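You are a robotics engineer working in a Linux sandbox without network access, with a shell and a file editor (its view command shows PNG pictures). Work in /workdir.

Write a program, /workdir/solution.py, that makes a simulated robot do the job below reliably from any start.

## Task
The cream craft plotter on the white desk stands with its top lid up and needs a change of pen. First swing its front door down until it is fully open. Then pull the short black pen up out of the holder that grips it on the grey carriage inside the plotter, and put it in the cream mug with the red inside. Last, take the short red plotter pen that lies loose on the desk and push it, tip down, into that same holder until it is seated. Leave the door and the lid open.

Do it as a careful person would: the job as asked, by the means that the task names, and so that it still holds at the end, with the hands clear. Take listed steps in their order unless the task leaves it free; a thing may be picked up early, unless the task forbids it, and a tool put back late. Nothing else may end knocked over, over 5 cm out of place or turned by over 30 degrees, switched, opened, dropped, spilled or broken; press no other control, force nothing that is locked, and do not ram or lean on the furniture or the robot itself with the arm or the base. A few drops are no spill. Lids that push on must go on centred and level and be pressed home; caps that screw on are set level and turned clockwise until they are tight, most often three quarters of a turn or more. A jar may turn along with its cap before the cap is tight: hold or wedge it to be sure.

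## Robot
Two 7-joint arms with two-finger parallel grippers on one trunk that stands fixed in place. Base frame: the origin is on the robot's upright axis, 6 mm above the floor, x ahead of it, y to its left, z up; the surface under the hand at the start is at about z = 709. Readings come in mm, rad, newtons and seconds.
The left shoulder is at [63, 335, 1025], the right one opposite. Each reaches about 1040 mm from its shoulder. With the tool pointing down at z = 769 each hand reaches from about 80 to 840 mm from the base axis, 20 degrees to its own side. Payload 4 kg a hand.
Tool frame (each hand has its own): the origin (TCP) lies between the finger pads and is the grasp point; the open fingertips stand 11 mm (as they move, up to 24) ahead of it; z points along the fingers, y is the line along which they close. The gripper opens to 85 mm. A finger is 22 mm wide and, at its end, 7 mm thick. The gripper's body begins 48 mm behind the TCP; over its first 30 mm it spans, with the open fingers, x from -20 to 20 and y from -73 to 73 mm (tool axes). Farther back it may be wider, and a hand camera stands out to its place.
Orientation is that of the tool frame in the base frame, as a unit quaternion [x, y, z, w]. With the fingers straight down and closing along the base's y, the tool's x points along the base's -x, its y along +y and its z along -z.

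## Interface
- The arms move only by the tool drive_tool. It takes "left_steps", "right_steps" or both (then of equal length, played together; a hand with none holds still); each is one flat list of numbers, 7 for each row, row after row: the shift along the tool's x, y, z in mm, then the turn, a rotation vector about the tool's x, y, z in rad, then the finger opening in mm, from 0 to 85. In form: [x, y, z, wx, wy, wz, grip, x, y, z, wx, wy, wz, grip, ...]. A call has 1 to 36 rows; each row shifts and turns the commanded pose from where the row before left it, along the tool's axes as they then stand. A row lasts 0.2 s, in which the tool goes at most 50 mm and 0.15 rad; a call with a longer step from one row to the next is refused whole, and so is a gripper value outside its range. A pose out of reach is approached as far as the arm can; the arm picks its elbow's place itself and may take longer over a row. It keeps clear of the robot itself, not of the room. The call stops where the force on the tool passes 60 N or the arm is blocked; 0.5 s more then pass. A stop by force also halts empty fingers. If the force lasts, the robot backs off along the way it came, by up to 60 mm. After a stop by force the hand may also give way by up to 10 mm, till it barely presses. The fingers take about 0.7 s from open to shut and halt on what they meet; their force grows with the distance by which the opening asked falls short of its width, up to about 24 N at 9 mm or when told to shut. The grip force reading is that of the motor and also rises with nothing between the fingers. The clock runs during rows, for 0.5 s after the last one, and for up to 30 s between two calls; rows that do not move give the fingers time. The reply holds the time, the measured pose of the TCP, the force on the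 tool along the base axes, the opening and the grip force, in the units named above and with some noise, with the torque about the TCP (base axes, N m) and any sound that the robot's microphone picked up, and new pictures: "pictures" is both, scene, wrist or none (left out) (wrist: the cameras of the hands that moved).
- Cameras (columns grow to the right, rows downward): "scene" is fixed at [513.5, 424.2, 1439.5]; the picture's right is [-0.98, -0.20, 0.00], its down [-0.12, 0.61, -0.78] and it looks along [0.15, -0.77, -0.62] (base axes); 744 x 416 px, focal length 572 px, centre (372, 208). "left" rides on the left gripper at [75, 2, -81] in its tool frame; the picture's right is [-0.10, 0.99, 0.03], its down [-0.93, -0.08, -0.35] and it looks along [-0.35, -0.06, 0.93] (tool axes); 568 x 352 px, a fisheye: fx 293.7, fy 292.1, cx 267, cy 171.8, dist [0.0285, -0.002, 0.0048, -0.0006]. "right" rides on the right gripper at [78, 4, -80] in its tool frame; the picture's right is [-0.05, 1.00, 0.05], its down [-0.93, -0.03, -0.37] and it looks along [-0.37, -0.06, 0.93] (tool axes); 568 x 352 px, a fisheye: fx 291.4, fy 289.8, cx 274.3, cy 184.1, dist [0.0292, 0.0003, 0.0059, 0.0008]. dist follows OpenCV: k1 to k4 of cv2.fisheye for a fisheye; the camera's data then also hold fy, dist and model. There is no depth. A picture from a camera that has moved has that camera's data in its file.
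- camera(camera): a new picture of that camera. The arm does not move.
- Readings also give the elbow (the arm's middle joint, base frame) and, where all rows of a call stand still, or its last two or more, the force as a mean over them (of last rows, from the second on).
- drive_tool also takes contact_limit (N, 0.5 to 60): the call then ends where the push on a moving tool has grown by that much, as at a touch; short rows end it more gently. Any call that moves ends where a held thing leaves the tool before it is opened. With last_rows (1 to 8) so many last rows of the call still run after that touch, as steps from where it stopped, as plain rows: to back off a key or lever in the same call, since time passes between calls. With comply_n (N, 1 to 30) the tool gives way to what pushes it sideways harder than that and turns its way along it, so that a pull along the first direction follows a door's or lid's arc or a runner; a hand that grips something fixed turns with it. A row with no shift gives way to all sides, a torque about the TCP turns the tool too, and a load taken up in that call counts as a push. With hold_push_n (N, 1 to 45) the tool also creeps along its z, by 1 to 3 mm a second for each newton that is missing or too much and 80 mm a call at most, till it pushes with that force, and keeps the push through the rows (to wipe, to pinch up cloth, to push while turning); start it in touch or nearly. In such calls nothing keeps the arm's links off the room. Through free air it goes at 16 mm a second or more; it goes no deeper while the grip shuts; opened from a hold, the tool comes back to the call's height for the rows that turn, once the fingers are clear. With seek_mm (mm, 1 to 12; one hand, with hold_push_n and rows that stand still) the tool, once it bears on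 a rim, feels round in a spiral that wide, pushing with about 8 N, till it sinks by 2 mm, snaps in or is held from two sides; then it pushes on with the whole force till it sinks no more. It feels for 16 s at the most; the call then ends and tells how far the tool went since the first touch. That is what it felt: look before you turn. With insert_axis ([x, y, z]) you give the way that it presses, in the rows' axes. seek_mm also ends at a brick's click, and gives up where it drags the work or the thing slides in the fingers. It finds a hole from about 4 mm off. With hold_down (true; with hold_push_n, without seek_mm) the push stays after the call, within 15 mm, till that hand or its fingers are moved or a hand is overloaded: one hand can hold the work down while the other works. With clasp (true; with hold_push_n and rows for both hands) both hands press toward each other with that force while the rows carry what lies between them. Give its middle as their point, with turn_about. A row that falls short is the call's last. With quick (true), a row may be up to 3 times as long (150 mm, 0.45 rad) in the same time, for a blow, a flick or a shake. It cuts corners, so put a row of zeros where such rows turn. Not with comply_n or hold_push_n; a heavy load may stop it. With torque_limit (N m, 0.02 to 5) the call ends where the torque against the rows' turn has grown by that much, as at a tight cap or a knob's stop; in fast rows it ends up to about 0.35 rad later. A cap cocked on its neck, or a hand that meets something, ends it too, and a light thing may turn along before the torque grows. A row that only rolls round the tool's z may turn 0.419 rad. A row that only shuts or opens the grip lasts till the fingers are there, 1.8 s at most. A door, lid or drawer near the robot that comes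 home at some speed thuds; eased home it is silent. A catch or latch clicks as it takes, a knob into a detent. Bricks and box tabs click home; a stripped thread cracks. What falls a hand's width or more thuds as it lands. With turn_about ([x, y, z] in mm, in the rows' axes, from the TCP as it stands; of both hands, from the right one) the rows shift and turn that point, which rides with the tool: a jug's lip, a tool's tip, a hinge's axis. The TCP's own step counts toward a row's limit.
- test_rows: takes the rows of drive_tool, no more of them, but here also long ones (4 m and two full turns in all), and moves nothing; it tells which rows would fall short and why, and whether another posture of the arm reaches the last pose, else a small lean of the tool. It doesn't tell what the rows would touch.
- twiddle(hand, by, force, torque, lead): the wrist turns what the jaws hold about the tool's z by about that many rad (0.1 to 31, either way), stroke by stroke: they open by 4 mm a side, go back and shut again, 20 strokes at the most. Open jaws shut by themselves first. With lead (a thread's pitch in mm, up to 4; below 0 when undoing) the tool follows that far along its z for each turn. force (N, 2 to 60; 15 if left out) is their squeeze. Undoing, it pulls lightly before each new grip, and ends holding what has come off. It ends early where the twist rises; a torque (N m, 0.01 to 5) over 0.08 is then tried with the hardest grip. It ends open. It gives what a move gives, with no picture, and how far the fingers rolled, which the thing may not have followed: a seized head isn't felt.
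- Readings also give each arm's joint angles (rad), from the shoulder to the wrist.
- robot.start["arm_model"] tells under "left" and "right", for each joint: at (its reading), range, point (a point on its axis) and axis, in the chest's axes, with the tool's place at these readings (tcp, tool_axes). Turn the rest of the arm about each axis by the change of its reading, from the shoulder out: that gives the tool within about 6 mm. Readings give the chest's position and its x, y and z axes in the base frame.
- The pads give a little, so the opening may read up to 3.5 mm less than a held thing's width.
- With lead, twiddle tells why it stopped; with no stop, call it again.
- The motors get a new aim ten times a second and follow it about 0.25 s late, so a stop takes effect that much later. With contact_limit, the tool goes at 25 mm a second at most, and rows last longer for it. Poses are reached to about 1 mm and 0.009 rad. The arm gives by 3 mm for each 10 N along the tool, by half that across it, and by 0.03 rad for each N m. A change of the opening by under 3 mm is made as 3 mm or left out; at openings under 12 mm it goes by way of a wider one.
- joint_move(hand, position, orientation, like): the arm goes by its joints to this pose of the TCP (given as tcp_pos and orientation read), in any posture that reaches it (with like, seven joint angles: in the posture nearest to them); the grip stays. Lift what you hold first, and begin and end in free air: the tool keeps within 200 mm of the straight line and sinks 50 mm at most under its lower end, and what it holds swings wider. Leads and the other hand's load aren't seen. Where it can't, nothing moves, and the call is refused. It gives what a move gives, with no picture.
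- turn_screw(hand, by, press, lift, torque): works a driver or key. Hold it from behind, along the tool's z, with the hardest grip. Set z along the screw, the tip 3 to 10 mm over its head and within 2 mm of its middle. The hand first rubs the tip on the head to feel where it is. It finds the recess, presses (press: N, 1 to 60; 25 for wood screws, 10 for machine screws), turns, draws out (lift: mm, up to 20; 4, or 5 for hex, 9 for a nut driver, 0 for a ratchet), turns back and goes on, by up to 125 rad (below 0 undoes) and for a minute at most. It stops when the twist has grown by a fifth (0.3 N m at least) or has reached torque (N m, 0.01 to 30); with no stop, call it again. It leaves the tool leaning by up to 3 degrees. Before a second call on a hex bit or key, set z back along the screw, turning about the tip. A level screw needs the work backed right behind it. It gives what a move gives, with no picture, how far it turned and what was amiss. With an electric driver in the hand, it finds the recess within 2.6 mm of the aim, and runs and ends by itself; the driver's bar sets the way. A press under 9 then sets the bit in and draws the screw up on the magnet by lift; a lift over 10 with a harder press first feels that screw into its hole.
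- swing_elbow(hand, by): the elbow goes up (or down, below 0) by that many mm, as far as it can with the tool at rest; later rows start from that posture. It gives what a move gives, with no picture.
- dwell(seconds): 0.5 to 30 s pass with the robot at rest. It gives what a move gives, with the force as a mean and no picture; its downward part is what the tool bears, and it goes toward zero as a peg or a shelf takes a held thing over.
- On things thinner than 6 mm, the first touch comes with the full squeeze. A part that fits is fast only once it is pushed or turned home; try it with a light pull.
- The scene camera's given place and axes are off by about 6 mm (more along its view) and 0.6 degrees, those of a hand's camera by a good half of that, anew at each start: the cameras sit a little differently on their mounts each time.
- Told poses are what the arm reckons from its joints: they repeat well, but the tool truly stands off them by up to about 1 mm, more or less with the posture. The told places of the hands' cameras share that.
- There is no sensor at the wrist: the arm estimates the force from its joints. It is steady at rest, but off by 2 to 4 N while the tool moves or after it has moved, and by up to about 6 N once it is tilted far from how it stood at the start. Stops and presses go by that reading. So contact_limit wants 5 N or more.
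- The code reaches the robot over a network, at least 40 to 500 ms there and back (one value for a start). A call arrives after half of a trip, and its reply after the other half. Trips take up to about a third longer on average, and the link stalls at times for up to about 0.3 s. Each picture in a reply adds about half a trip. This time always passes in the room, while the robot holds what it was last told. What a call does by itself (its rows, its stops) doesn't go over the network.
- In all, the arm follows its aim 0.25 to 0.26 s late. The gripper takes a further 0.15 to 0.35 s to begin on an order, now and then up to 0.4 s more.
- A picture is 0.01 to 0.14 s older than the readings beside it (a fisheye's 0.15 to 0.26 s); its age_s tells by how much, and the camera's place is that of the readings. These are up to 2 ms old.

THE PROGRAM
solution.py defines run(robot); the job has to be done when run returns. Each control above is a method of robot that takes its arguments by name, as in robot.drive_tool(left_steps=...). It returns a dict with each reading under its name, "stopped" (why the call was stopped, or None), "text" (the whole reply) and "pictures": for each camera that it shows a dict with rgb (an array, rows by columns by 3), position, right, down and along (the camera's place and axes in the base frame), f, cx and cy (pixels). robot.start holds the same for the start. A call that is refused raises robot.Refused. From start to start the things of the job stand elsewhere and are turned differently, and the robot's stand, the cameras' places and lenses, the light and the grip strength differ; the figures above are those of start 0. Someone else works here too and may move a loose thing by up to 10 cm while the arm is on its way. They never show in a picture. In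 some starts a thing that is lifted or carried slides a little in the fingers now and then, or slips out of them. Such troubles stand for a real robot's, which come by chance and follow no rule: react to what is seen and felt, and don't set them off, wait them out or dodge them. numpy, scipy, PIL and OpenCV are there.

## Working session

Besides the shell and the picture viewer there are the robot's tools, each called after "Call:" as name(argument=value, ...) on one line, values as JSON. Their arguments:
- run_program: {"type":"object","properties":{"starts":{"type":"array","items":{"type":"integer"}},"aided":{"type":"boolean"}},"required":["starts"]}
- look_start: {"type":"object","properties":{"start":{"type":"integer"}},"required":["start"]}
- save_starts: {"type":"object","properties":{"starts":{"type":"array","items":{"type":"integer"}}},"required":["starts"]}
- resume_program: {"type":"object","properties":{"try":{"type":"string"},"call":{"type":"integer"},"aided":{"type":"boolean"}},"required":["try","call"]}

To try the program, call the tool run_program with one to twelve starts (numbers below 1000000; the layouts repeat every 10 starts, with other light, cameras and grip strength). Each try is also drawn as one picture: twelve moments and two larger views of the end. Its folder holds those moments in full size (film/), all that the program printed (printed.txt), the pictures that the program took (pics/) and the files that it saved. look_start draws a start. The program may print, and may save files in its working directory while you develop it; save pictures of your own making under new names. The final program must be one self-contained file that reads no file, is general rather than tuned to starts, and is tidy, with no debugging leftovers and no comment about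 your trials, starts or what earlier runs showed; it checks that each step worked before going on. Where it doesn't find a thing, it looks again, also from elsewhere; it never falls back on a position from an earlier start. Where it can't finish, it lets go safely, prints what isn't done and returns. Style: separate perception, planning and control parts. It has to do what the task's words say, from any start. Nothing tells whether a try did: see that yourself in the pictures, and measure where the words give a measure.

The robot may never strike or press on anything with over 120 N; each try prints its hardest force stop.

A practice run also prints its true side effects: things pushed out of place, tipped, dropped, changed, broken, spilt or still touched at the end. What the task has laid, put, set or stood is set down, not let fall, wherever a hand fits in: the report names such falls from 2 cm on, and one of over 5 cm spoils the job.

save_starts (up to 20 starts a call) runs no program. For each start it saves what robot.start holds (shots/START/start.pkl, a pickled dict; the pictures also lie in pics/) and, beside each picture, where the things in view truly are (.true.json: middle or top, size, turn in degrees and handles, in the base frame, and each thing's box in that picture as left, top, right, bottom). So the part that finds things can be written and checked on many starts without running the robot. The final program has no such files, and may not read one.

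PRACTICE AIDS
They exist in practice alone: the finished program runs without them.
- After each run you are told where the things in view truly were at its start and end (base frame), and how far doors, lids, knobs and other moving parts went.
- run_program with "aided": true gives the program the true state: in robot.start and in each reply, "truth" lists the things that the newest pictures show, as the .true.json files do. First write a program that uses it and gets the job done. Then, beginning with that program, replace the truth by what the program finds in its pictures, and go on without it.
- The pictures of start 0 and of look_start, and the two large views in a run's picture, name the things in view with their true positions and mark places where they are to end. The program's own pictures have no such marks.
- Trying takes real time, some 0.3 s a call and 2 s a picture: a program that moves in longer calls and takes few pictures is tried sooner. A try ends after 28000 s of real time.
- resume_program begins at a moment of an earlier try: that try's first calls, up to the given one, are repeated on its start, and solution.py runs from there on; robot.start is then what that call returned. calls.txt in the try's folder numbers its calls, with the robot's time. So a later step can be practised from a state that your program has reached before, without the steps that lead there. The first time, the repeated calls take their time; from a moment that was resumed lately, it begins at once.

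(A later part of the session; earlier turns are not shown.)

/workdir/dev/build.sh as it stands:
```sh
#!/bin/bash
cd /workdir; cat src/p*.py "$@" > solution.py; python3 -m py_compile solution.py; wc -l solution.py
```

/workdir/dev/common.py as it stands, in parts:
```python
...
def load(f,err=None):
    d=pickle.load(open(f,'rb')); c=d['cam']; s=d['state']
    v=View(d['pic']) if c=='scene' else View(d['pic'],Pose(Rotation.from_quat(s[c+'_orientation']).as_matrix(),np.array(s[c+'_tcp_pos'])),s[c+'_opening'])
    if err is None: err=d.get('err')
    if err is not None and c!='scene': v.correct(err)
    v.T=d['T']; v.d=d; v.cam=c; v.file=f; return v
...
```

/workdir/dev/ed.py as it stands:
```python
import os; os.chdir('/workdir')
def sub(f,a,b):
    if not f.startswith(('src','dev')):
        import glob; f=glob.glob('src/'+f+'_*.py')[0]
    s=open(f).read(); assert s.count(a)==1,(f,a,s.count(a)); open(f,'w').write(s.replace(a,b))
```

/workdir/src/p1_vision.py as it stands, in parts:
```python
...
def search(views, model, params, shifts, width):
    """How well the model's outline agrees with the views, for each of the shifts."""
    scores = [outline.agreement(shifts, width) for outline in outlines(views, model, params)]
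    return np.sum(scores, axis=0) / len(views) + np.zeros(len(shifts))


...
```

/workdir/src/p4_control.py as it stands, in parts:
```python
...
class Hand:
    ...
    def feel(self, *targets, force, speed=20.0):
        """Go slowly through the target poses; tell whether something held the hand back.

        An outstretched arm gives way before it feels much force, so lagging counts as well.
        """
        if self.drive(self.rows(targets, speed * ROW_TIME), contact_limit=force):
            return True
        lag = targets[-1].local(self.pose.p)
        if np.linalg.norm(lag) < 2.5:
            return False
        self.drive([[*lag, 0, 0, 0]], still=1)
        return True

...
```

Call:
run_program(starts=[60,61,62,63,64,65,66,67,68,69])

```text
start 60: the program ran to its end; ended at 293 s after 199 calls; force stops 0; side effects: none; picture: runs/033_start60/film.png
truly, at the start (base frame, mm): plotter front door middle [842.0, -26.0, 777.0], turned to 0.0 degrees (shut 0.0, open 88.0); plotter pen middle [889.0, -161.0, 779.0], turned -96.0 degrees; heart mug middle [592.0, -292.0, 757.0], turned 173.0 degrees; plotter pen middle [451.0, -326.0, 717.0], turned -9.0 degrees; pen holder top [889.0, -161.0, 738.0], turned -96.0 degrees; store flyer middle [342.0, -419.0, 709.0], its own corners [[367.0, -341.0, 709.0], [261.0, -437.0, 709.0], [316.0, -497.0, 709.0], [422.0, -401.0, 709.0]], 100% lying open; grid craft mat middle [688.0, 9.0, 710.0], turned -95.0 degrees
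truly, at the end (base frame, mm): plotter front door middle [793.0, -21.0, 730.0], turned to 88.0 degrees (shut 0.0, open 88.0); plotter pen middle [614.0, -295.0, 722.0], turned -89.0 degrees; heart mug middle [592.0, -292.0, 757.0], turned 173.0 degrees; plotter pen middle [892.0, -161.0, 779.0], turned -52.0 degrees; pen holder top [892.0, -161.0, 738.0], turned -96.0 degrees; glasses case flap middle [372.0, -572.0, 749.0], turned to -0.0 degrees (shut 0.0, open 140.0); receipt middle [343.0, -447.0, 710.0], its own corners [[348.0, -391.0, 710.0], [292.0, -474.0, 710.0], [337.0, -503.0, 709.0], [393.0, -420.0, 709.0]], 100% lying open; store flyer middle [342.0, -419.0, 709.0], its own corners [[367.0, -341.0, 709.0], [261.0, -437.0, 709.0], [316.0, -497.0, 709.0], [422.0, -401.0, 709.0]], 100% lying open; birthday coupon middle [365.0, -451.0, 710.0], its own corners [[372.0, -389.0, 710.0], [306.0, -472.0, 710.0], [358.0, -514.0, 709.0], [424.0, -430.0, 709.0]], 100% lying open; glasses case middle [374.0, -565.0, 729.0], turned -105.0 degrees; envelope middle [240.0, -577.0, 717.0], its own corners [[218.0, -493.0, 717.0], [172.0, -629.0, 717.0], [262.0, -660.0, 717.0], [308.0, -524.0, 717.0]], 100% lying open
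truly, parts that move: plotter front door turns from 0 (shut) to 88 (open) degrees: 0 at the start, 0 to 88 on the way, 88 at the end; glasses case flap turns from 0 (shut) to 140 (open) degrees: -0 at the start, -0 to -0 on the way, -0 at the end; plotter power key slides from 0 (shut) to 2 (open) mm: -0 at the start, -0 to -0 on the way, -0 at the end; plotter lid turns from 0 (shut) to 92 (open) degrees: 92 at the start, 92 to 92 on the way, 92 at the end; plotter heart key slides from 0 (shut) to 2 (open) mm: -0 at the start, -0 to -0 on the way, -0 at the end; plotter pen holder slides from 0 (shut) to 9 (open) mm: -0 at the start, -0 to 8.6 on the way, -0 at the end; plotter slider slides from -33 (shut) to 33 (open) mm: 0 at the start, 0 to 4.8 on the way, 3.1 at the end; plotter star key slides from 0 (shut) to 2 (open) mm: -0 at the start, -0 to -0 on the way, -0 at the end
The pen is changed.

start 61: the program ran to its end; ended at 298 s after 183 calls; force stops 0; side effects: none; picture: runs/033_start61/film.png
truly, at the start (base frame, mm): plotter front door middle [802.0, 55.0, 750.0], turned to 0.0 degrees (shut 0.0, open 88.0); plotter pen middle [851.0, -75.0, 752.0], turned -94.0 degrees; heart mug middle [549.0, -197.0, 733.0], turned -5.0 degrees; plotter pen middle [415.0, -311.0, 692.0], turned -13.0 degrees; pen holder top [851.0, -75.0, 712.0], turned -94.0 degrees; lamp head middle [841.0, -257.0, 1162.0], turned to 0.0 degrees (shut -20.0, open 35.0); headphone cord middle [459.0, -343.0, 687.0]; headphones middle [573.0, -375.0, 698.0], turned -98.0 degrees; lamp neck middle [824.0, -480.0, 1104.0], turned to 0.0 degrees (shut -15.0, open 35.0); headphone jack plug middle [482.0, -426.0, 688.0], turned -100.0 degrees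; birthday coupon middle [352.0, -368.0, 686.0], its own corners [[357.0, -307.0, 685.0], [295.0, -390.0, 686.0], [346.0, -429.0, 685.0], [409.0, -346.0, 685.0]], 100% lying open; store flyer middle [328.0, -339.0, 685.0], its own corners [[351.0, -263.0, 685.0], [251.0, -359.0, 685.0], [305.0, -416.0, 685.0], [405.0, -320.0, 685.0]], 100% lying open; grid craft mat middle [652.0, 85.0, 686.0], turned -94.0 degrees; candle lid middle [543.0, -547.0, 761.0], turned -156.0 degrees; glasses case flap middle [366.0, -483.0, 725.0], turned to -0.0 degrees (shut 0.0, open 140.0); receipt middle [330.0, -366.0, 686.0], its own corners [[334.0, -312.0, 686.0], [282.0, -394.0, 685.0], [326.0, -421.0, 685.0], [377.0, -339.0, 685.0]], 100% lying open
truly, at the end (base frame, mm): plotter front door middle [755.0, 59.0, 705.0], turned to 88.0 degrees (shut 0.0, open 88.0); plotter pen middle [523.0, -197.0, 699.0], turned -144.0 degrees; heart mug middle [549.0, -197.0, 733.0], turned -5.0 degrees; plotter pen middle [851.0, -74.0, 752.0], turned 85.0 degrees; pen holder top [852.0, -75.0, 712.0], turned -94.0 degrees; glasses case flap middle [366.0, -483.0, 725.0], turned to -0.0 degrees (shut 0.0, open 140.0); glasses case middle [368.0, -476.0, 705.0], turned -100.0 degrees; candle lid middle [543.0, -547.0, 761.0], turned -156.0 degrees; receipt middle [330.0, -366.0, 686.0], its own corners [[334.0, -312.0, 686.0], [282.0, -394.0, 685.0], [326.0, -421.0, 685.0], [377.0, -339.0, 685.0]], 100% lying open; birthday coupon middle [358.0, -368.0, 686.0], its own corners [[364.0, -308.0, 685.0], [300.0, -389.0, 686.0], [351.0, -429.0, 685.0], [415.0, -348.0, 685.0]], 100% lying open
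truly, parts that move: plotter front door turns from 0 (shut) to 88 (open) degrees: 0 at the start, 0 to 88 on the way, 88 at the end; lamp head turns from -20 (shut) to 35 (open) degrees: 0 at the start, 0 to 0 on the way, 0 at the end; lamp neck turns from -15 (shut) to 35 (open) degrees: 0 at the start, 0 to 0 on the way, 0 at the end; glasses case flap turns from 0 (shut) to 140 (open) degrees: -0 at the start, -0 to -0 on the way, -0 at the end; plotter lid turns from 0 (shut) to 92 (open) degrees: 92 at the start, 92 to 92 on the way, 92 at the end; plotter power key slides from 0 (shut) to 2 (open) mm: -0 at the start, -0 to -0 on the way, -0 at the end; plotter pen holder slides from 0 (shut) to 8 (open) mm: -0 at the start, -0 to 8.3 on the way, -0 at the end; plotter heart key slides from 0 (shut) to 2 (open) mm: -0 at the start, -0 to -0 on the way, -0 at the end
The pen is changed.

start 62: the program ran to its end; ended at 353 s after 226 calls; force stops 0; side effects: none; picture: runs/033_start62/film.png
truly, at the start (base frame, mm): plotter front door middle [822.0, 279.0, 797.0], turned to 0.0 degrees (shut 0.0, open 88.0); plotter pen middle [956.0, 220.0, 799.0], turned -49.0 degrees; heart mug middle [843.0, -91.0, 781.0], turned 43.0 degrees; plotter pen middle [821.0, -276.0, 736.0], turned 41.0 degrees; pen holder top [956.0, 220.0, 757.0], turned -49.0 degrees; padded floral pouch middle [332.0, 627.0, 758.0]; stiff dust cover middle [571.0, 670.0, 881.0], turned -49.0 degrees; spiral coloring book middle [333.0, 626.0, 738.0], turned -57.0 degrees; drawing pad middle [333.0, 623.0, 730.0], turned -56.0 degrees; sewing machine middle [576.0, 690.0, 875.0], turned -49.0 degrees; charging cable plug middle [503.0, 623.0, 731.0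], turned 41.0 degrees; tablet cover middle [469.0, 445.0, 739.0], turned to -0.0 degrees (shut 0.0, open 150.0); tablet middle [469.0, 445.0, 732.0], turned -53.0 degrees
truly, at the end (base frame, mm): plotter front door middle [784.0, 246.0, 749.0], turned to 88.0 degrees (shut 0.0, open 88.0); heart mug middle [843.0, -91.0, 781.0], turned 43.0 degrees; plotter pen middle [955.0, 219.0, 799.0], turned 38.0 degrees; pen holder top [956.0, 219.0, 757.0], turned -49.0 degrees; stiff dust cover middle [571.0, 670.0, 881.0], turned -49.0 degrees; tablet cover middle [469.0, 445.0, 739.0], turned to -0.0 degrees (shut 0.0, open 150.0); tablet middle [469.0, 445.0, 732.0], turned -53.0 degrees
truly, parts that move: plotter front door turns from 0 (shut) to 88 (open) degrees: 0 at the start, 0 to 88 on the way, 88 at the end; tablet cover turns from 0 (shut) to 150 (open) degrees: -0 at the start, -0 to -0 on the way, -0 at the end; plotter lid turns from 0 (shut) to 92 (open) degrees: 92 at the start, 92 to 92 on the way, 92 at the end; plotter power key slides from 0 (shut) to 2 (open) mm: -0 at the start, -0 to -0 on the way, -0 at the end; plotter pen holder slides from 0 (shut) to 9 (open) mm: -0 at the start, -0 to 8.8 on the way, 0.3 at the end; plotter slider slides from -34 (shut) to 34 (open) mm: 0 at the start, -2.4 to 0.4 on the way, -0.3 at the end; plotter heart key slides from 0 (shut) to 2 (open) mm: -0 at the start, -0 to -0 on the way, -0 at the end; plotter star key slides from 0 (shut) to 2 (open) mm: -0 at the start, -0 to -0 on the way, -0 at the end
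The pen is changed.

start 63: the program ran to its end; ended at 281 s after 195 calls; force stops 0; side effects: none; picture: runs/033_start63/film.png
truly, at the start (base frame, mm): plotter front door middle [796.0, 108.0, 790.0], turned to 0.0 degrees (shut 0.0, open 88.0); plotter pen middle [863.0, -20.0, 792.0], turned -88.0 degrees; heart mug middle [635.0, -191.0, 768.0], turned -132.0 degrees; plotter pen middle [444.0, -249.0, 730.0], turned 3.0 degrees; headphone cord middle [501.0, -364.0, 724.0]; headphones middle [614.0, -362.0, 735.0], turned -92.0 degrees; birthday coupon middle [382.0, -386.0, 723.0], its own corners [[381.0, -322.0, 722.0], [326.0, -415.0, 723.0], [384.0, -449.0, 722.0], [439.0, -356.0, 722.0]], 100% lying open; store flyer middle [354.0, -357.0, 722.0], its own corners [[369.0, -276.0, 722.0], [277.0, -387.0, 722.0], [340.0, -439.0, 722.0], [431.0, -327.0, 722.0]], 100% lying open; receipt middle [359.0, -385.0, 723.0], its own corners [[357.0, -328.0, 723.0], [313.0, -419.0, 722.0], [362.0, -442.0, 722.0], [405.0, -351.0, 722.0]], 100% lying open; glasses case flap middle [411.0, -500.0, 761.0], turned to -0.0 degrees (shut 0.0, open 140.0); headphone jack plug middle [521.0, -458.0, 725.0], turned -108.0 degrees; candle lid middle [602.0, -545.0, 799.0], turned -150.0 degrees; glasses case middle [412.0, -493.0, 742.0], turned -94.0 degrees; mint box middle [518.0, -508.0, 728.0], turned -56.0 degrees; sea postcard middle [692.0, -404.0, 722.0], turned -80.0 degrees; jar candle middle [602.0, -545.0, 762.0], turned -150.0 degrees
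truly, at the end (base frame, mm): plotter front door middle [747.0, 106.0, 743.0], turned to 88.0 degrees (shut 0.0, open 88.0); heart mug middle [635.0, -191.0, 768.0], turned -132.0 degrees; plotter pen middle [864.0, -19.0, 792.0], turned -88.0 degrees; pen holder top [864.0, -20.0, 751.0], turned -88.0 degrees; glasses case flap middle [411.0, -500.0, 761.0], turned to -0.0 degrees (shut 0.0, open 140.0); glasses case middle [412.0, -493.0, 742.0], turned -94.0 degrees; receipt middle [359.0, -385.0, 723.0], its own corners [[357.0, -328.0, 723.0], [313.0, -419.0, 722.0], [362.0, -442.0, 722.0], [405.0, -351.0, 722.0]], 100% lying open; birthday coupon middle [382.0, -386.0, 723.0], its own corners [[381.0, -322.0, 722.0], [326.0, -415.0, 723.0], [384.0, -449.0, 722.0], [439.0, -356.0, 722.0]], 100% lying open; envelope middle [276.0, -529.0, 730.0], its own corners [[242.0, -449.0, 730.0], [216.0, -591.0, 730.0], [310.0, -608.0, 730.0], [336.0, -467.0, 730.0]], 100% lying open; store flyer middle [354.0, -357.0, 722.0], its own corners [[369.0, -276.0, 722.0], [277.0, -387.0, 722.0], [340.0, -439.0, 722.0], [431.0, -327.0, 722.0]], 100% lying open; padded mailer middle [271.0, -526.0, 726.0]; gift tag middle [380.0, -584.0, 722.0], turned -98.0 degrees; candle lid middle [602.0, -545.0, 799.0], turned -150.0 degrees; headphone cord middle [501.0, -364.0, 724.0]
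truly, parts that move: plotter front door turns from 0 (shut) to 88 (open) degrees: 0 at the start, 0 to 88 on the way, 88 at the end; glasses case flap turns from 0 (shut) to 140 (open) degrees: -0 at the start, -0 to -0 on the way, -0 at the end; plotter lid turns from 0 (shut) to 92 (open) degrees: 92 at the start, 92 to 92 on the way, 92 at the end; plotter power key slides from 0 (shut) to 2 (open) mm: -0 at the start, -0 to -0 on the way, -0 at the end; plotter heart key slides from 0 (shut) to 2 (open) mm: -0 at the start, -0 to -0 on the way, -0 at the end; plotter slider slides from -34 (shut) to 34 (open) mm: 0 at the start, -1.4 to 1.7 on the way, 1.6 at the end; plotter star key slides from 0 (shut) to 2 (open) mm: -0 at the start, -0 to -0 on the way, -0 at the end; plotter carriage slides from 0 (shut) to 279 (open) mm: 0 at the start, 0 to 1.2 on the way, 0 at the end
The pen is changed.

start 64: the program ran to its end; ended at 301 s after 177 calls; force stops 0; side effects: none; picture: runs/033_start64/film.png
truly, at the start (base frame, mm): plotter front door middle [898.0, 70.0, 776.0], turned to 0.0 degrees (shut 0.0, open 88.0); plotter pen middle [951.0, -62.0, 778.0], turned -93.0 degrees; heart mug middle [725.0, -191.0, 760.0], turned 153.0 degrees; plotter pen middle [516.0, -245.0, 716.0], turned 1.0 degrees; pen holder top [951.0, -62.0, 737.0], turned -93.0 degrees; store flyer middle [418.0, -343.0, 709.0], its own corners [[441.0, -264.0, 709.0], [340.0, -364.0, 709.0], [396.0, -422.0, 709.0], [497.0, -322.0, 709.0]], 100% lying open; receipt middle [421.0, -371.0, 709.0], its own corners [[424.0, -314.0, 709.0], [372.0, -399.0, 709.0], [418.0, -427.0, 709.0], [469.0, -342.0, 709.0]], 100% lying open; birthday coupon middle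 [444.0, -371.0, 710.0], its own corners [[448.0, -308.0, 709.0], [386.0, -394.0, 710.0], [439.0, -433.0, 709.0], [501.0, -347.0, 709.0]], 100% lying open; glasses case flap middle [461.0, -489.0, 750.0], turned to -0.0 degrees (shut 0.0, open 140.0); headphone cord middle [562.0, -364.0, 710.0]
truly, at the end (base frame, mm): plotter front door middle [849.0, 73.0, 729.0], turned to 88.0 degrees (shut 0.0, open 88.0); heart mug middle [725.0, -191.0, 760.0], turned 153.0 degrees; plotter pen middle [951.0, -61.0, 777.0], turned -97.0 degrees; pen holder top [952.0, -62.0, 736.0], turned -93.0 degrees; glasses case flap middle [461.0, -489.0, 750.0], turned to -0.0 degrees (shut 0.0, open 140.0); envelope middle [325.0, -504.0, 717.0], its own corners [[299.0, -422.0, 717.0], [259.0, -559.0, 716.0], [350.0, -585.0, 717.0], [390.0, -449.0, 717.0]], 100% lying open; padded mailer middle [320.0, -501.0, 712.0]; glasses case middle [462.0, -482.0, 730.0], turned -99.0 degrees; receipt middle [421.0, -371.0, 709.0], its own corners [[424.0, -314.0, 709.0], [372.0, -399.0, 709.0], [418.0, -427.0, 709.0], [469.0, -342.0, 709.0]], 100% lying open; store flyer middle [418.0, -343.0, 709.0], its own corners [[441.0, -264.0, 709.0], [340.0, -364.0, 709.0], [396.0, -422.0, 709.0], [497.0, -322.0, 709.0]], 100% lying open; birthday coupon middle [444.0, -371.0, 710.0], its own corners [[448.0, -308.0, 709.0], [386.0, -394.0, 710.0], [439.0, -433.0, 709.0], [501.0, -347.0, 709.0]], 100% lying open
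truly, parts that move: plotter front door turns from 0 (shut) to 88 (open) degrees: 0 at the start, 0 to 88 on the way, 88 at the end; glasses case flap turns from 0 (shut) to 140 (open) degrees: -0 at the start, -0 to -0 on the way, -0 at the end; plotter lid turns from 0 (shut) to 92 (open) degrees: 92 at the start, 92 to 92 on the way, 92 at the end; plotter power key slides from 0 (shut) to 2 (open) mm: -0 at the start, -0 to -0 on the way, -0 at the end; plotter pen holder slides from 0 (shut) to 9 (open) mm: -0 at the start, -0 to 8.5 on the way, 0.7 at the end; plotter heart key slides from 0 (shut) to 2 (open) mm: -0 at the start, -0 to -0 on the way, -0 at the end; plotter slider slides from -33 (shut) to 33 (open) mm: 0 at the start, -0.6 to 3.1 on the way, 0.9 at the end; plotter star key slides from 0 (shut) to 2 (open) mm: -0 at the start, -0 to -0 on the way, -0 at the end
The pen is changed.

start 65: the program ran to its end; ended at 347 s after 218 calls; force stops 0; side effects: none; picture: runs/033_start65/film.png
truly, at the start (base frame, mm): plotter front door middle [912.0, 165.0, 782.0], turned to 0.0 degrees (shut 0.0, open 88.0); plotter pen middle [984.0, 40.0, 784.0], turned -85.0 degrees; heart mug middle [703.0, -121.0, 760.0], turned -14.0 degrees; plotter pen middle [576.0, -204.0, 722.0], turned 6.0 degrees; pen holder top [984.0, 40.0, 743.0], turned -85.0 degrees; store flyer middle [489.0, -317.0, 714.0], its own corners [[501.0, -235.0, 714.0], [413.0, -349.0, 714.0], [478.0, -399.0, 714.0], [566.0, -284.0, 714.0]], 100% lying open; receipt middle [496.0, -344.0, 715.0], its own corners [[491.0, -287.0, 715.0], [451.0, -380.0, 715.0], [500.0, -401.0, 714.0], [540.0, -309.0, 714.0]], 100% lying open; birthday coupon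 middle [519.0, -344.0, 715.0], its own corners [[515.0, -281.0, 715.0], [464.0, -376.0, 715.0], [523.0, -407.0, 714.0], [574.0, -313.0, 714.0]], 100% lying open
truly, at the end (base frame, mm): plotter front door middle [863.0, 161.0, 735.0], turned to 88.0 degrees (shut 0.0, open 88.0); heart mug middle [703.0, -121.0, 760.0], turned -14.0 degrees; plotter pen middle [986.0, 40.0, 783.0], turned -88.0 degrees; pen holder top [987.0, 40.0, 742.0], turned -85.0 degrees; envelope middle [418.0, -491.0, 722.0], its own corners [[381.0, -413.0, 722.0], [360.0, -556.0, 722.0], [455.0, -569.0, 722.0], [476.0, -427.0, 722.0]], 100% lying open; padded mailer middle [413.0, -489.0, 718.0]; glasses case flap middle [552.0, -457.0, 754.0], turned to -0.0 degrees (shut 0.0, open 140.0)
truly, parts that move: plotter front door turns from 0 (shut) to 88 (open) degrees: 0 at the start, 0 to 88 on the way, 88 at the end; glasses case flap turns from 0 (shut) to 140 (open) degrees: -0 at the start, -0 to -0 on the way, -0 at the end; plotter lid turns from 0 (shut) to 92 (open) degrees: 92 at the start, 92 to 92 on the way, 92 at the end; plotter power key slides from 0 (shut) to 2 (open) mm: -0 at the start, -0 to -0 on the way, -0 at the end; plotter pen holder slides from 0 (shut) to 9 (open) mm: -0 at the start, -0 to 8.6 on the way, 0.8 at the end; plotter heart key slides from 0 (shut) to 2 (open) mm: -0 at the start, -0 to -0 on the way, -0 at the end; plotter slider slides from -34 (shut) to 34 (open) mm: 0 at the start, -0.3 to 2.6 on the way, 2.6 at the end; plotter star key slides from 0 (shut) to 2 (open) mm: -0 at the start, -0 to -0 on the way, -0 at the end
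Trouble: the fingers didn't get round the door.
The pen is changed.

start 66: the program ran to its end; ended at 356 s after 236 calls; force stops 0; side effects: none; picture: runs/033_start66/film.png
truly, at the start (base frame, mm): plotter front door middle [857.0, 232.0, 775.0], turned to 0.0 degrees (shut 0.0, open 88.0); plotter pen middle [989.0, 180.0, 777.0], turned -47.0 degrees; heart mug middle [877.0, -131.0, 759.0], turned -135.0 degrees; plotter pen middle [824.0, -263.0, 716.0], turned 43.0 degrees; tablet cover middle [508.0, 380.0, 718.0], turned to -0.0 degrees (shut 0.0, open 150.0); tablet middle [508.0, 380.0, 712.0], turned -51.0 degrees; stiff dust cover middle [598.0, 603.0, 857.0], turned -47.0 degrees; vinyl scraper card middle [759.0, 434.0, 814.0], turned -54.0 degrees; weeding pick middle [784.0, 432.0, 831.0], turned -62.0 degrees; grid craft mat middle [730.0, 139.0, 709.0], turned -46.0 degrees; sewing machine middle [602.0, 623.0, 851.0], turned -47.0 degrees
truly, at the end (base frame, mm): plotter front door middle [822.0, 199.0, 728.0], turned to 88.0 degrees (shut 0.0, open 88.0); plotter pen middle [885.0, -122.0, 722.0], turned 31.0 degrees; heart mug middle [877.0, -131.0, 759.0], turned -135.0 degrees; plotter pen middle [991.0, 182.0, 774.0], turned -60.0 degrees; pen holder top [991.0, 182.0, 733.0], turned -47.0 degrees; stiff dust cover middle [598.0, 603.0, 857.0], turned -47.0 degrees; padded floral pouch middle [368.0, 552.0, 737.0]; spiral coloring book middle [368.0, 551.0, 717.0], turned -55.0 degrees; drawing pad middle [368.0, 548.0, 710.0], turned -54.0 degrees; sewing machine middle [602.0, 623.0, 851.0], turned -47.0 degrees
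truly, parts that move: plotter front door turns from 0 (shut) to 88 (open) degrees: 0 at the start, 0 to 88 on the way, 88 at the end; tablet cover turns from 0 (shut) to 150 (open) degrees: -0 at the start, -0 to -0 on the way, -0 at the end; plotter lid turns from 0 (shut) to 92 (open) degrees: 92 at the start, 92 to 92 on the way, 92 at the end; plotter power key slides from 0 (shut) to 2 (open) mm: -0 at the start, -0 to -0 on the way, -0 at the end; plotter heart key slides from 0 (shut) to 2 (open) mm: -0 at the start, -0 to -0 on the way, -0 at the end; plotter slider slides from -33 (shut) to 33 (open) mm: 0 at the start, 0 to 3.2 on the way, 3 at the end; plotter star key slides from 0 (shut) to 2 (open) mm: -0 at the start, -0 to -0 on the way, -0 at the end; plotter carriage slides from 0 (shut) to 275 (open) mm: 0 at the start, 0 to 0.4 on the way, 0 at the end
The pen is changed.

start 67: the program ran to its end; ended at 315 s after 189 calls; force stops 0; side effects: none; picture: runs/033_start67/film.png
truly, at the start (base frame, mm): plotter front door middle [809.0, 187.0, 772.0], turned to 0.0 degrees (shut 0.0, open 88.0); plotter pen middle [883.0, 66.0, 774.0], turned -84.0 degrees; heart mug middle [611.0, -120.0, 756.0], turned 12.0 degrees; plotter pen middle [501.0, -255.0, 713.0], turned 6.0 degrees; pen holder top [883.0, 66.0, 733.0], turned -84.0 degrees; headphone cord middle [549.0, -297.0, 707.0]; headphones middle [657.0, -288.0, 717.0], turned -88.0 degrees; store flyer middle [404.0, -299.0, 705.0], its own corners [[413.0, -217.0, 705.0], [329.0, -333.0, 705.0], [395.0, -380.0, 705.0], [478.0, -265.0, 705.0]], 100% lying open; birthday coupon middle [433.0, -325.0, 706.0], its own corners [[428.0, -263.0, 705.0], [380.0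, -357.0, 706.0], [439.0, -387.0, 705.0], [487.0, -293.0, 705.0]], 100% lying open; receipt middle [410.0, -326.0, 706.0], its own corners [[404.0, -270.0, 706.0], [367.0, -362.0, 705.0], [417.0, -382.0, 705.0], [454.0, -289.0, 705.0]], 100% lying open; glasses case flap middle [469.0, -436.0, 744.0], turned to -0.0 degrees (shut 0.0, open 140.0); headphone jack plug middle [575.0, -387.0, 708.0], turned -104.0 degrees; candle lid middle [659.0, -468.0, 782.0], turned -146.0 degrees; glasses case middle [469.0, -429.0, 725.0], turned -90.0 degrees; mint box middle [575.0, -437.0, 711.0], turned -52.0 degrees; plotter star key middle [863.0, -47.0, 835.0], slid to -0.0 (shut 0.0, open 2.0)
truly, at the end (base frame, mm): plotter front door middle [761.0, 182.0, 725.0], turned to 88.0 degrees (shut 0.0, open 88.0); plotter pen middle [593.0, -121.0, 719.0], turned -135.0 degrees; heart mug middle [611.0, -120.0, 756.0], turned 12.0 degrees; plotter pen middle [882.0, 66.0, 772.0], turned 18.0 degrees; pen holder top [883.0, 66.0, 732.0], turned -84.0 degrees; glasses case flap middle [469.0, -436.0, 744.0], turned to -0.0 degrees (shut 0.0, open 140.0); envelope middle [338.0, -473.0, 713.0], its own corners [[299.0, -396.0, 713.0], [282.0, -538.0, 713.0], [376.0, -549.0, 713.0], [393.0, -408.0, 713.0]], 100% lying open; padded mailer middle [333.0, -470.0, 709.0]; glasses case middle [469.0, -429.0, 725.0], turned -90.0 degrees; receipt middle [410.0, -326.0, 706.0], its own corners [[404.0, -270.0, 706.0], [367.0, -362.0, 705.0], [417.0, -382.0, 705.0], [454.0, -289.0, 705.0]], 100% lying open; gift tag middle [444.0, -520.0, 705.0], turned -94.0 degrees
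truly, parts that move: plotter front door turns from 0 (shut) to 88 (open) degrees: 0 at the start, 0 to 88 on the way, 88 at the end; glasses case flap turns from 0 (shut) to 140 (open) degrees: -0 at the start, -0 to -0 on the way, -0 at the end; plotter star key slides from 0 (shut) to 2 (open) mm: -0 at the start, -0 to -0 on the way, -0 at the end; plotter power key slides from 0 (shut) to 2 (open) mm: -0 at the start, -0 to -0 on the way, -0 at the end; plotter heart key slides from 0 (shut) to 2 (open) mm: -0 at the start, -0 to -0 on the way, -0 at the end; plotter lid turns from 0 (shut) to 92 (open) degrees: 92 at the start, 92 to 92 on the way, 92 at the end; plotter pen holder slides from 0 (shut) to 9 (open) mm: -0 at the start, -0 to 8.5 on the way, 1.5 at the end; plotter slider slides from -33 (shut) to 33 (open) mm: 0 at the start, -1.1 to 1.2 on the way, 0.3 at the end
The pen is changed.

start 68: the program ran to its end; ended at 274 s after 187 calls; force stops 0; side effects: none; picture: runs/033_start68/film.png
truly, at the start (base frame, mm): plotter front door middle [839.0, 161.0, 775.0], turned to 0.0 degrees (shut 0.0, open 88.0); plotter pen middle [915.0, 41.0, 777.0], turned -83.0 degrees; heart mug middle [646.0, -144.0, 757.0], turned 165.0 degrees; plotter pen middle [538.0, -282.0, 716.0], turned 7.0 degrees; pen holder top [915.0, 41.0, 736.0], turned -83.0 degrees; store flyer middle [444.0, -328.0, 709.0], its own corners [[452.0, -247.0, 708.0], [371.0, -363.0, 708.0], [436.0, -409.0, 708.0], [517.0, -293.0, 708.0]], 100% lying open; birthday coupon middle [474.0, -356.0, 711.0], its own corners [[468.0, -294.0, 709.0], [422.0, -389.0, 710.0], [481.0, -418.0, 714.0], [527.0, -323.0, 708.0]], 100% lying open; receipt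 middle [451.0, -354.0, 709.0], its own corners [[444.0, -299.0, 709.0], [409.0, -391.0, 709.0], [458.0, -410.0, 708.0], [493.0, -318.0, 709.0]], 100% lying open; headphone cord middle [588.0, -323.0, 710.0]; glasses case flap middle [511.0, -467.0, 752.0], turned to -0.0 degrees (shut 0.0, open 140.0); grid craft mat middle [683.0, 161.0, 709.0], turned -83.0 degrees; headphones middle [695.0, -315.0, 721.0], turned -87.0 degrees; glasses case middle [511.0, -458.0, 731.0], turned -90.0 degrees; headphone jack plug middle [615.0, -413.0, 711.0], turned -103.0 degrees; mint box middle [616.0, -462.0, 714.0], turned -51.0 degrees; candle lid middle [700.0, -493.0, 783.0], turned -145.0 degrees
truly, at the end (base frame, mm): plotter front door middle [792.0, 155.0, 729.0], turned to 88.0 degrees (shut 0.0, open 88.0); plotter pen middle [667.0, -149.0, 726.0], turned -127.0 degrees; heart mug middle [646.0, -144.0, 757.0], turned 165.0 degrees; plotter pen middle [915.0, 43.0, 777.0], turned 19.0 degrees; pen holder top [916.0, 43.0, 736.0], turned -83.0 degrees; glasses case flap middle [511.0, -467.0, 752.0], turned to -0.0 degrees (shut 0.0, open 140.0); envelope middle [381.0, -501.0, 716.0], its own corners [[341.0, -426.0, 716.0], [326.0, -567.0, 716.0], [420.0, -577.0, 716.0], [435.0, -436.0, 716.0]], 100% lying open; padded mailer middle [374.0, -501.0, 712.0]; receipt middle [451.0, -354.0, 709.0], its own corners [[444.0, -299.0, 709.0], [409.0, -391.0, 709.0], [458.0, -410.0, 708.0], [493.0, -318.0, 709.0]], 100% lying open; glasses case middle [511.0, -458.0, 731.0], turned -90.0 degrees
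truly, parts that move: plotter front door turns from 0 (shut) to 88 (open) degrees: 0 at the start, 0 to 88 on the way, 88 at the end; glasses case flap turns from 0 (shut) to 140 (open) degrees: -0 at the start, -0 to -0 on the way, -0 at the end; tablet cover turns from 0 (shut) to 150 (open) degrees: -0 at the start, -0 to -0 on the way, -0 at the end; plotter power key slides from 0 (shut) to 2 (open) mm: -0 at the start, -0 to -0 on the way, -0 at the end; plotter lid turns from 0 (shut) to 92 (open) degrees: 92 at the start, 92 to 92 on the way, 92 at the end; plotter heart key slides from 0 (shut) to 2 (open) mm: -0 at the start, -0 to -0 on the way, -0 at the end; plotter pen holder slides from 0 (shut) to 8 (open) mm: -0 at the start, -0 to 8.5 on the way, 0.1 at the end; plotter slider slides from -33 (shut) to 33 (open) mm: 0 at the start, 0 to 2.3 on the way, 1.5 at the end
The pen is changed.

start 69: the program ran to its end; ended at 269 s after 182 calls; force stops 0; side effects: none; picture: runs/033_start69/film.png
truly, at the start (base frame, mm): plotter front door middle [843.0, 116.0, 797.0], turned to 0.0 degrees (shut 0.0, open 88.0); plotter pen middle [901.0, -19.0, 799.0], turned -92.0 degrees; heart mug middle [672.0, -140.0, 773.0], turned 169.0 degrees; plotter pen middle [463.0, -289.0, 735.0], turned -2.0 degrees; pen holder top [901.0, -19.0, 757.0], turned -92.0 degrees; headphone cord middle [507.0, -339.0, 729.0]; headphones middle [620.0, -346.0, 741.0], turned -96.0 degrees; birthday coupon middle [385.0, -345.0, 729.0], its own corners [[388.0, -281.0, 728.0], [326.0, -371.0, 728.0], [382.0, -410.0, 728.0], [445.0, -320.0, 728.0]], 100% lying open; store flyer middle [359.0, -320.0, 728.0], its own corners [[380.0, -238.0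, 728.0], [278.0, -344.0, 728.0], [338.0, -401.0, 728.0], [439.0, -296.0, 728.0]], 100% lying open; receipt middle [362.0, -348.0, 728.0], its own corners [[364.0, -290.0, 728.0], [312.0, -379.0, 728.0], [360.0, -406.0, 728.0], [411.0, -318.0, 728.0]], 100% lying open; headphone jack plug middle [520.0, -435.0, 730.0], turned -112.0 degrees; glasses case flap middle [405.0, -472.0, 772.0], turned to -0.0 degrees (shut 0.0, open 140.0); grid craft mat middle [683.0, 141.0, 728.0], turned -92.0 degrees; glasses case middle [406.0, -464.0, 751.0], turned -98.0 degrees; candle lid middle [594.0, -530.0, 806.0], turned -154.0 degrees; mint box middle [513.0, -486.0, 733.0], turned -60.0 degrees
truly, at the end (base frame, mm): plotter front door middle [792.0, 118.0, 749.0], turned to 88.0 degrees (shut 0.0, open 88.0); plotter pen middle [693.0, -144.0, 741.0], turned -124.0 degrees; heart mug middle [672.0, -140.0, 773.0], turned 169.0 degrees; plotter pen middle [903.0, -18.0, 799.0], turned 4.0 degrees; pen holder top [904.0, -19.0, 757.0], turned -92.0 degrees; glasses case flap middle [405.0, -472.0, 772.0], turned to -0.0 degrees (shut 0.0, open 140.0); glasses case middle [406.0, -464.0, 751.0], turned -98.0 degrees; envelope middle [266.0, -488.0, 736.0], its own corners [[238.0, -404.0, 736.0], [200.0, -546.0, 736.0], [294.0, -571.0, 736.0], [332.0, -430.0, 736.0]], 100% lying open; padded mailer middle [261.0, -485.0, 731.0]; receipt middle [362.0, -348.0, 728.0], its own corners [[364.0, -290.0, 728.0], [312.0, -379.0, 728.0], [360.0, -406.0, 728.0], [411.0, -318.0, 728.0]], 100% lying open; birthday coupon middle [391.0, -345.0, 729.0], its own corners [[395.0, -281.0, 728.0], [331.0, -370.0, 729.0], [387.0, -410.0, 728.0], [451.0, -321.0, 728.0]], 100% lying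 open; store flyer middle [359.0, -320.0, 728.0], its own corners [[380.0, -238.0, 728.0], [278.0, -344.0, 728.0], [338.0, -401.0, 728.0], [439.0, -296.0, 728.0]], 100% lying open; gift tag middle [367.0, -552.0, 728.0], turned -102.0 degrees; candle lid middle [594.0, -530.0, 806.0], turned -154.0 degrees; mint box middle [513.0, -486.0, 733.0], turned -60.0 degrees; headphone jack plug middle [520.0, -435.0, 730.0], turned -112.0 degrees
truly, parts that move: plotter front door turns from 0 (shut) to 88 (open) degrees: 0 at the start, 0 to 88 on the way, 88 at the end; glasses case flap turns from 0 (shut) to 140 (open) degrees: -0 at the start, -0 to -0 on the way, -0 at the end; tablet cover turns from 0 (shut) to 150 (open) degrees: -0 at the start, -0 to -0 on the way, -0 at the end; plotter lid turns from 0 (shut) to 92 (open) degrees: 92 at the start, 92 to 92 on the way, 92 at the end; plotter power key slides from 0 (shut) to 2 (open) mm: -0 at the start, -0 to -0 on the way, -0 at the end; plotter pen holder slides from 0 (shut) to 9 (open) mm: -0 at the start, -0 to 8.8 on the way, -0 at the end; plotter slider slides from -34 (shut) to 34 (open) mm: 0 at the start, 0 to 3.9 on the way, 3.9 at the end; plotter heart key slides from 0 (shut) to 2 (open) mm: -0 at the start, -0 to -0 on the way, -0 at the end
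The pen is changed.
```

```bash
cd /workdir; cp solution.py dev/good_033.py; ls runs/033_start65/pics | head -8; cat runs/033_start65/pics/$(ls runs/033_start65/pics | grep json | sed -n 12p) | head -c 600; cat > dev/peek.py <<'EOF'
import sys,glob,json,cv2,numpy as np
ims=[]
for r in sorted(glob.glob('/workdir/runs/'+sys.argv[1]),key=lambda r:int(r.split('start')[-1])):
    best=(0,None); fs=sorted(f for f in glob.glob(r+'/pics/*.png') if 'scene' not in f)
    for f in fs:
        j=json.load(open(f[:-4]+'.json')); al=[v for k,v in j.items() if 'along' in k][0]
        if al[2]>-0.93: continue
        im=cv2.imread(f).astype(float); c=im[120:230,220:330]; red=((c[...,2]-c[...,:2].max(-1))/(c[...,2]+20)>.25).mean()
        if red>0.3: best=(red,f)
    a=cv2.imread(best[1])[70:280,170:380] if best[1] else np.zeros((210,210,3),np.uint8)
    b=cv2.imread(fs[-1])[70:280,170:380]
    im=np.ascontiguousarray((255*(np.vstack([a,b])/255.)**.7).astype(np.uint8)); cv2.putText(im,r.split('start')[-1],(4,18),0,.6,(255,0,0),2); ims.append(im)
n=6 if len(ims)>10 else 5
while len(ims)%n: ims.append(ims[0]*0)
cv2.imwrite('/workdir/dev/o.png',np.vstack([np.hstack(ims[i:i+n]) for i in range(0,len(ims),n)]))
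EOF
python3 dev/peek.py '033*'
```

```text
000_left.json
000_left.png
000_right.json
000_right.png
000_scene.json
000_scene.png
001_scene.json
001_scene.png
{"position": [679.3, -103.1, 1054.7], "right": [-0.2043, -0.977, 0.0617], "down": [-0.9479, 0.1817, -0.2618], "along": [0.2445, -0.1119, -0.9631], "f": 312.1, "cx": 279.7, "cy": 177.8, "fy": 310.4, "dist": [0.0085, 0.0037, 0.0035, -0.0002], "model": "fisheye", "age_s": 0.247}
```

View /workdir/dev/o.png

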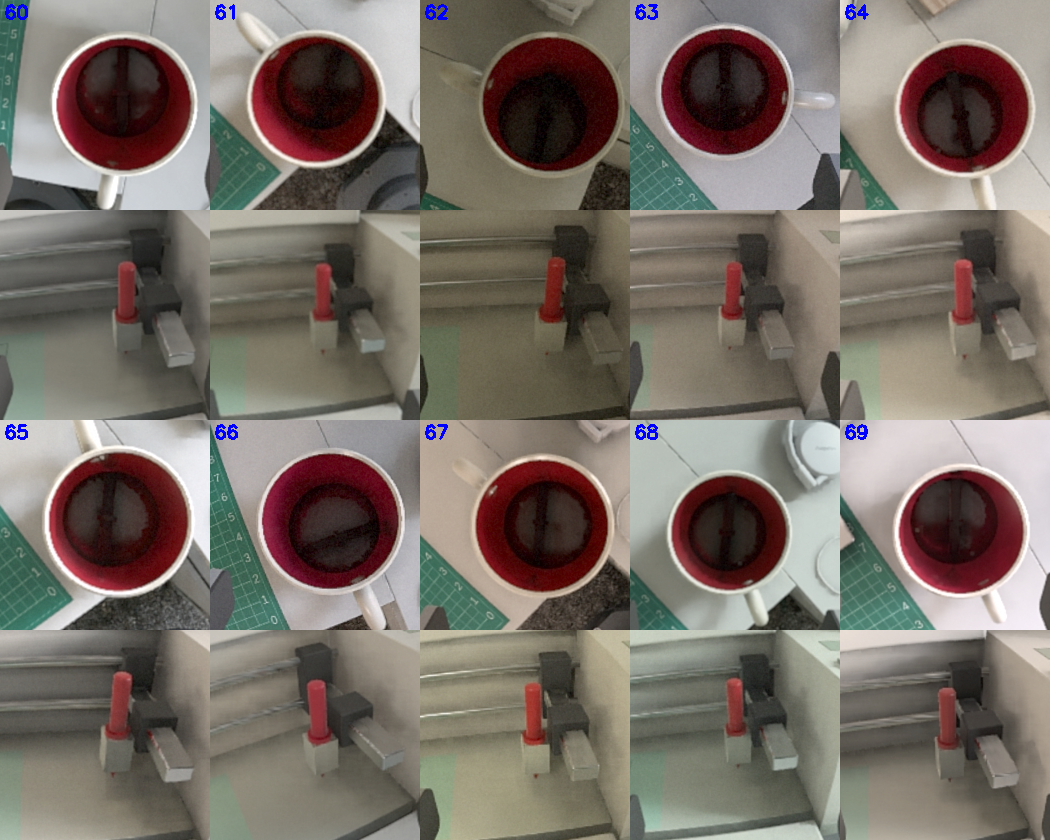

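```bash
cd /workdir && dev/build.sh dev/hooks.py; sed -n 28,50p runs/033_start65/calls.txt | tr '\n' ';'
```

```text
2042 solution.py
28 33.2 s test_rows;29 35.2 s drive_tool;30 35.3 s camera;31 37.8 s drive_tool;32 38.0 s test_rows;33 42.0 s drive_tool;34 43.0 s drive_tool;35 47.4 s drive_tool;36 48.4 s drive_tool;37 50.2 s drive_tool;38 53.6 s drive_tool;39 59.5 s joint_move;40 61.4 s drive_tool;41 61.5 s test_rows;42 64.2 s drive_tool;43 64.3 s camera;44 67.6 s swing_elbow;45 67.7 s test_rows;46 69.5 s drive_tool;47 69.6 s camera;48 73.4 s drive_tool;49 73.5 s test_rows;50 77.3 s drive_tool;
```

Call:
run_program(starts=[65], aided=true)

```text
start 65: the program ran to its end; ended at 304 s after 195 calls; force stops 0; side effects: none; picture: runs/034_start65/film.png
truly, at the start (base frame, mm): plotter front door middle [912.0, 165.0, 782.0], turned to 0.0 degrees (shut 0.0, open 88.0); plotter pen middle [984.0, 40.0, 784.0], turned -85.0 degrees; heart mug middle [703.0, -121.0, 760.0], turned -14.0 degrees; plotter pen middle [576.0, -204.0, 722.0], turned 6.0 degrees; pen holder top [984.0, 40.0, 743.0], turned -85.0 degrees; store flyer middle [489.0, -317.0, 714.0], its own corners [[501.0, -235.0, 714.0], [413.0, -349.0, 714.0], [478.0, -399.0, 714.0], [566.0, -284.0, 714.0]], 100% lying open; receipt middle [496.0, -344.0, 715.0], its own corners [[491.0, -287.0, 715.0], [451.0, -380.0, 715.0], [500.0, -401.0, 714.0], [540.0, -309.0, 714.0]], 100% lying open; birthday coupon middle [519.0, -344.0, 715.0], its own corners [[515.0, -281.0, 715.0], [464.0, -376.0, 715.0], [523.0, -407.0, 714.0], [574.0, -313.0, 714.0]], 100% lying open
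truly, at the end (base frame, mm): plotter front door middle [863.0, 161.0, 735.0], turned to 88.0 degrees (shut 0.0, open 88.0); heart mug middle [703.0, -121.0, 760.0], turned -14.0 degrees; plotter pen middle [986.0, 40.0, 784.0], turned -90.0 degrees; pen holder top [986.0, 40.0, 743.0], turned -85.0 degrees; envelope middle [418.0, -491.0, 722.0], its own corners [[381.0, -413.0, 722.0], [360.0, -556.0, 722.0], [455.0, -569.0, 722.0], [476.0, -427.0, 722.0]], 100% lying open; padded mailer middle [413.0, -489.0, 718.0]; glasses case flap middle [552.0, -457.0, 754.0], turned to -0.0 degrees (shut 0.0, open 140.0)
truly, parts that move: plotter front door turns from 0 (shut) to 88 (open) degrees: 0 at the start, 0 to 88 on the way, 88 at the end; glasses case flap turns from 0 (shut) to 140 (open) degrees: -0 at the start, -0 to -0 on the way, -0 at the end; plotter lid turns from 0 (shut) to 92 (open) degrees: 92 at the start, 92 to 92 on the way, 92 at the end; plotter power key slides from 0 (shut) to 2 (open) mm: -0 at the start, -0 to -0 on the way, -0 at the end; plotter pen holder slides from 0 (shut) to 9 (open) mm: -0 at the start, -0 to 8.6 on the way, 0 at the end; plotter heart key slides from 0 (shut) to 2 (open) mm: -0 at the start, -0 to -0 on the way, -0 at the end; plotter slider slides from -34 (shut) to 34 (open) mm: 0 at the start, -1.3 to 2.3 on the way, 2.3 at the end; plotter star key slides from 0 (shut) to 2 (open) mm: -0 at the start, -0 to -0 on the way, -0 at the end
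The pen is changed.
```

```bash
cd /workdir && awk '/^#/{n=substr($1,2)+0} n>=32 && n<=42' runs/034_start65/log.txt | sed -e 's/  */ /g' | cut -c1-200; grep find_plotter runs/034_start65/log.txt | head -1; cat > dev/v2.py <<'EOF'
import re,glob,numpy as np
for r in sorted(glob.glob('/workdir/runs/0[23]*/log.txt')):
    L=[l for l in open(r).read().split('\n') if ' F=[' in l]
    g=lambda l,k:np.array(re.search(k+r'=\[(.*?)\]',l).group(1).split(),float)
    for i,l in enumerate(L):
        if 'feel<pry_door' in l:
            if r[14:17]>='022': print(r[14:-8].replace('_start',' '),np.round(g(l,'p')-g(L[i-1],'p')+[0,0,75],1),g(l,'F')-g(L[i-1],'F'),'STOP' if 'stopped' in l else '',end=' | ')
            break
EOF
python3 dev/v2.py | sed -e 's/  */ /g' -e 's/\. / /g' -e 's/\.\]/]/g' -e 's/\[ /[/g'
```

```text
#32 t=41 l move<take_route<travel p=[ -6.9 169.5 189.5] F=[ 0 2 -4] o=60.4 ez=1257 q=-0.0 1.0 -0.3 1.0 0.8 0.6 1.5
#33 t=42 l move<take_route<travel p=[ -5.1 168.4 189.8] F=[-2 2 -5] o=60.4 ez=1255 q=-0.0 1.0 -0.3 1.0 0.8 0.6 1.5
#34 t=46 l feel<pry_door<open_door p=[ -6.1 169.2 115.3] F=[-2 1 -2] o=60.4 ez=1226 q=0.0 1.1 -0.2 1.0 0.8 0.5 1.4
#35 t=48 l set_jaws<pry_door<open_door p=[ -6. 169.6 115.2] F=[-1 1 -2] o=40.4 ez=1226 q=0.0 1.1 -0.2 1.0 0.8 0.5 1.4
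 MOVED plotter front door [912.0, 165.0, 782.0] [903.0, 164.0, 781.0]
#36 t=52 l move<pry_door<open_door p=[-14.5 173.4 113.6] F=[ 0 2 -2] o=40.4 ez=1207 q=-0.3 1.1 -0.6 1.1 0.8 0.4 2.0
#37 t=53 l move<pry_door<open_door p=[-14.5 172.4 115.8] F=[-1 2 -3] o=40.4 ez=1208 q=-0.3 1.1 -0.6 1.1 0.8 0.4 2.0
#38 t=54 l set_jaws<pry_door<open_door p=[-14.5 172.4 115.8] F=[-1 2 -3] o=60.4 ez=1208 q=-0.3 1.1 -0.6 1.1 0.8 0.4 2.0
 MOVED plotter front door [903.0, 164.0, 781.0] [863.0, 161.0, 735.0]
#39 t=58 l feel<pry_door<open_door p=[-64.7 172.6 98.5] F=[ 1 1 -2] o=60.4 ez=1247 q=-0.3 1.0 -0.5 1.3 0.9 0.2 1.8
#40 t=60 l move<pry_door<open_door p=[-64. 172.9 183.5] F=[ 0 1 -2] o=60.4 ez=1278 q=-0.4 0.9 -0.6 1.3 0.8 0.4 2.0
#41 t=62 l set_jaws<open_door p=[-63.9 172.9 183.4] F=[ 0 1 -3] o=85.2 ez=1278 q=-0.4 0.9 -0.6 1.3 0.8 0.4 2.0
    find_plotter [909.4 163.5 717.1] yaw 4.7 scale [100.2 100.   99.8] door -0.3 [0.96] 2.6s
022 30 [0.5 -0.9 5.1] [2 0 0] | 022 31 [1.1 1 4.7] [-1 -1 0] | 022 32 [0.6 -0.2 5 ] [1 1 -1] | 022 33 [0.1 -0.8 4.8] [0 0 1] | 022 34 [-0.4 2.1 3.9] [-1 -1 2] | 022 35 [-1.1 1.3 4.2] [-1 0 1] | 022 36 [-0.6 -0.2 6.3] [2 1 0] | 022 37 [1.1 0.9 5.1] [-1 -2 0] | 022 38 [-0.5 0.8 3.5] [1 -1 -1] | 022 39 [0.6 -0.4 3.6] [1 1 1] | 023 30 [-0.3 0.6 4.4] [2 1 0] | 023 37 [0.4 -0.1 4.7] [-2 0 2] | 023 38 [0.2 -0.3 5 ] [1 1 -1] | 024 18 [0.3 -1 1 ] [-1 0 0] | 024 28 [1.7 -0.3 -0.8] [0 1 0] | 024 3 [2 -0.2 -0.9] [1 1 1] | 024 8 [-0.5 0.8 0.7] [0 0 2] | 024 999998 [-0.3 1.1 0.3] [0 -1 1] | 025 32 [1.1 1 1.3] [1 0 0] | 025 41 [-0.7 1.8 0.7] [-1 0 2] | 025 42 [-1.4 0.2 -1.1] [1 -1 0] | 025 46 [-0.3 0.7 0.4] [0 1 -2] | 025 49 [-2 -0.9 -0.6] [0 0 0] | 025 52 [1.4 0.4 1.4] [-2 1 1] | 026 32 [0.3 0.3 1.5] [0 0 -1] | 026 40 [-1.4 1.3 -0.7] [0 1 -1] | 026 42 [0.6 0.6 -0.2] [1 0 1] |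 026 43 [0.7 0.2 1.4] [-1 -2 -2] | 026 44 [-1.8 0.2 -1 ] [0 0 -1] | 026 45 [0.9 0.2 -1.1] [0 0 0] | 026 47 [-0.4 -1.5 0.8] [0 0 0] | 026 48 [-0.6 -2 -0.1] [-1 -1 1] | 026 50 [0.5 -0.5 1.4] [0 0 1] | 026 51 [1.7 0.8 -1.3] [-1 -1 3] | 026 53 [0.4 -0.1 1 ] [1 1 2] | 026 57 [-1.7 1.8 0.2] [1 -1 0] | 027 40 [0.4 -0.5 0.8] [-1 1 0] | 027 42 [-1.2 1.8 0.5] [0 0 0] | 027 45 [0.6 -0.6 2.3] [-1 -1 0] | 027 47 [-0.7 -1.2 0.9] [-1 2 -1] | 032 32 [0 1 -0.1] [0 0 -1] | 032 40 [-1.1 1 -0.1] [0 0 0] | 032 44 [-0.6 -2 -0.6] [0 1 2] | 032 47 [0.2 1.6 -1 ] [0 0 0] | 034 65 [-1 0.8 0.5] [0 -1 3] | 
```

```bash
cd /workdir && python3 - <<'EOF'
exec(open('/workdir/dev/ed.py').read())
sub('p4','if np.linalg.norm(lag) < 2.5:','if np.linalg.norm(lag) < 3.5:')
EOF
dev/build.sh dev/hooks.py
```

```text
2042 solution.py
```

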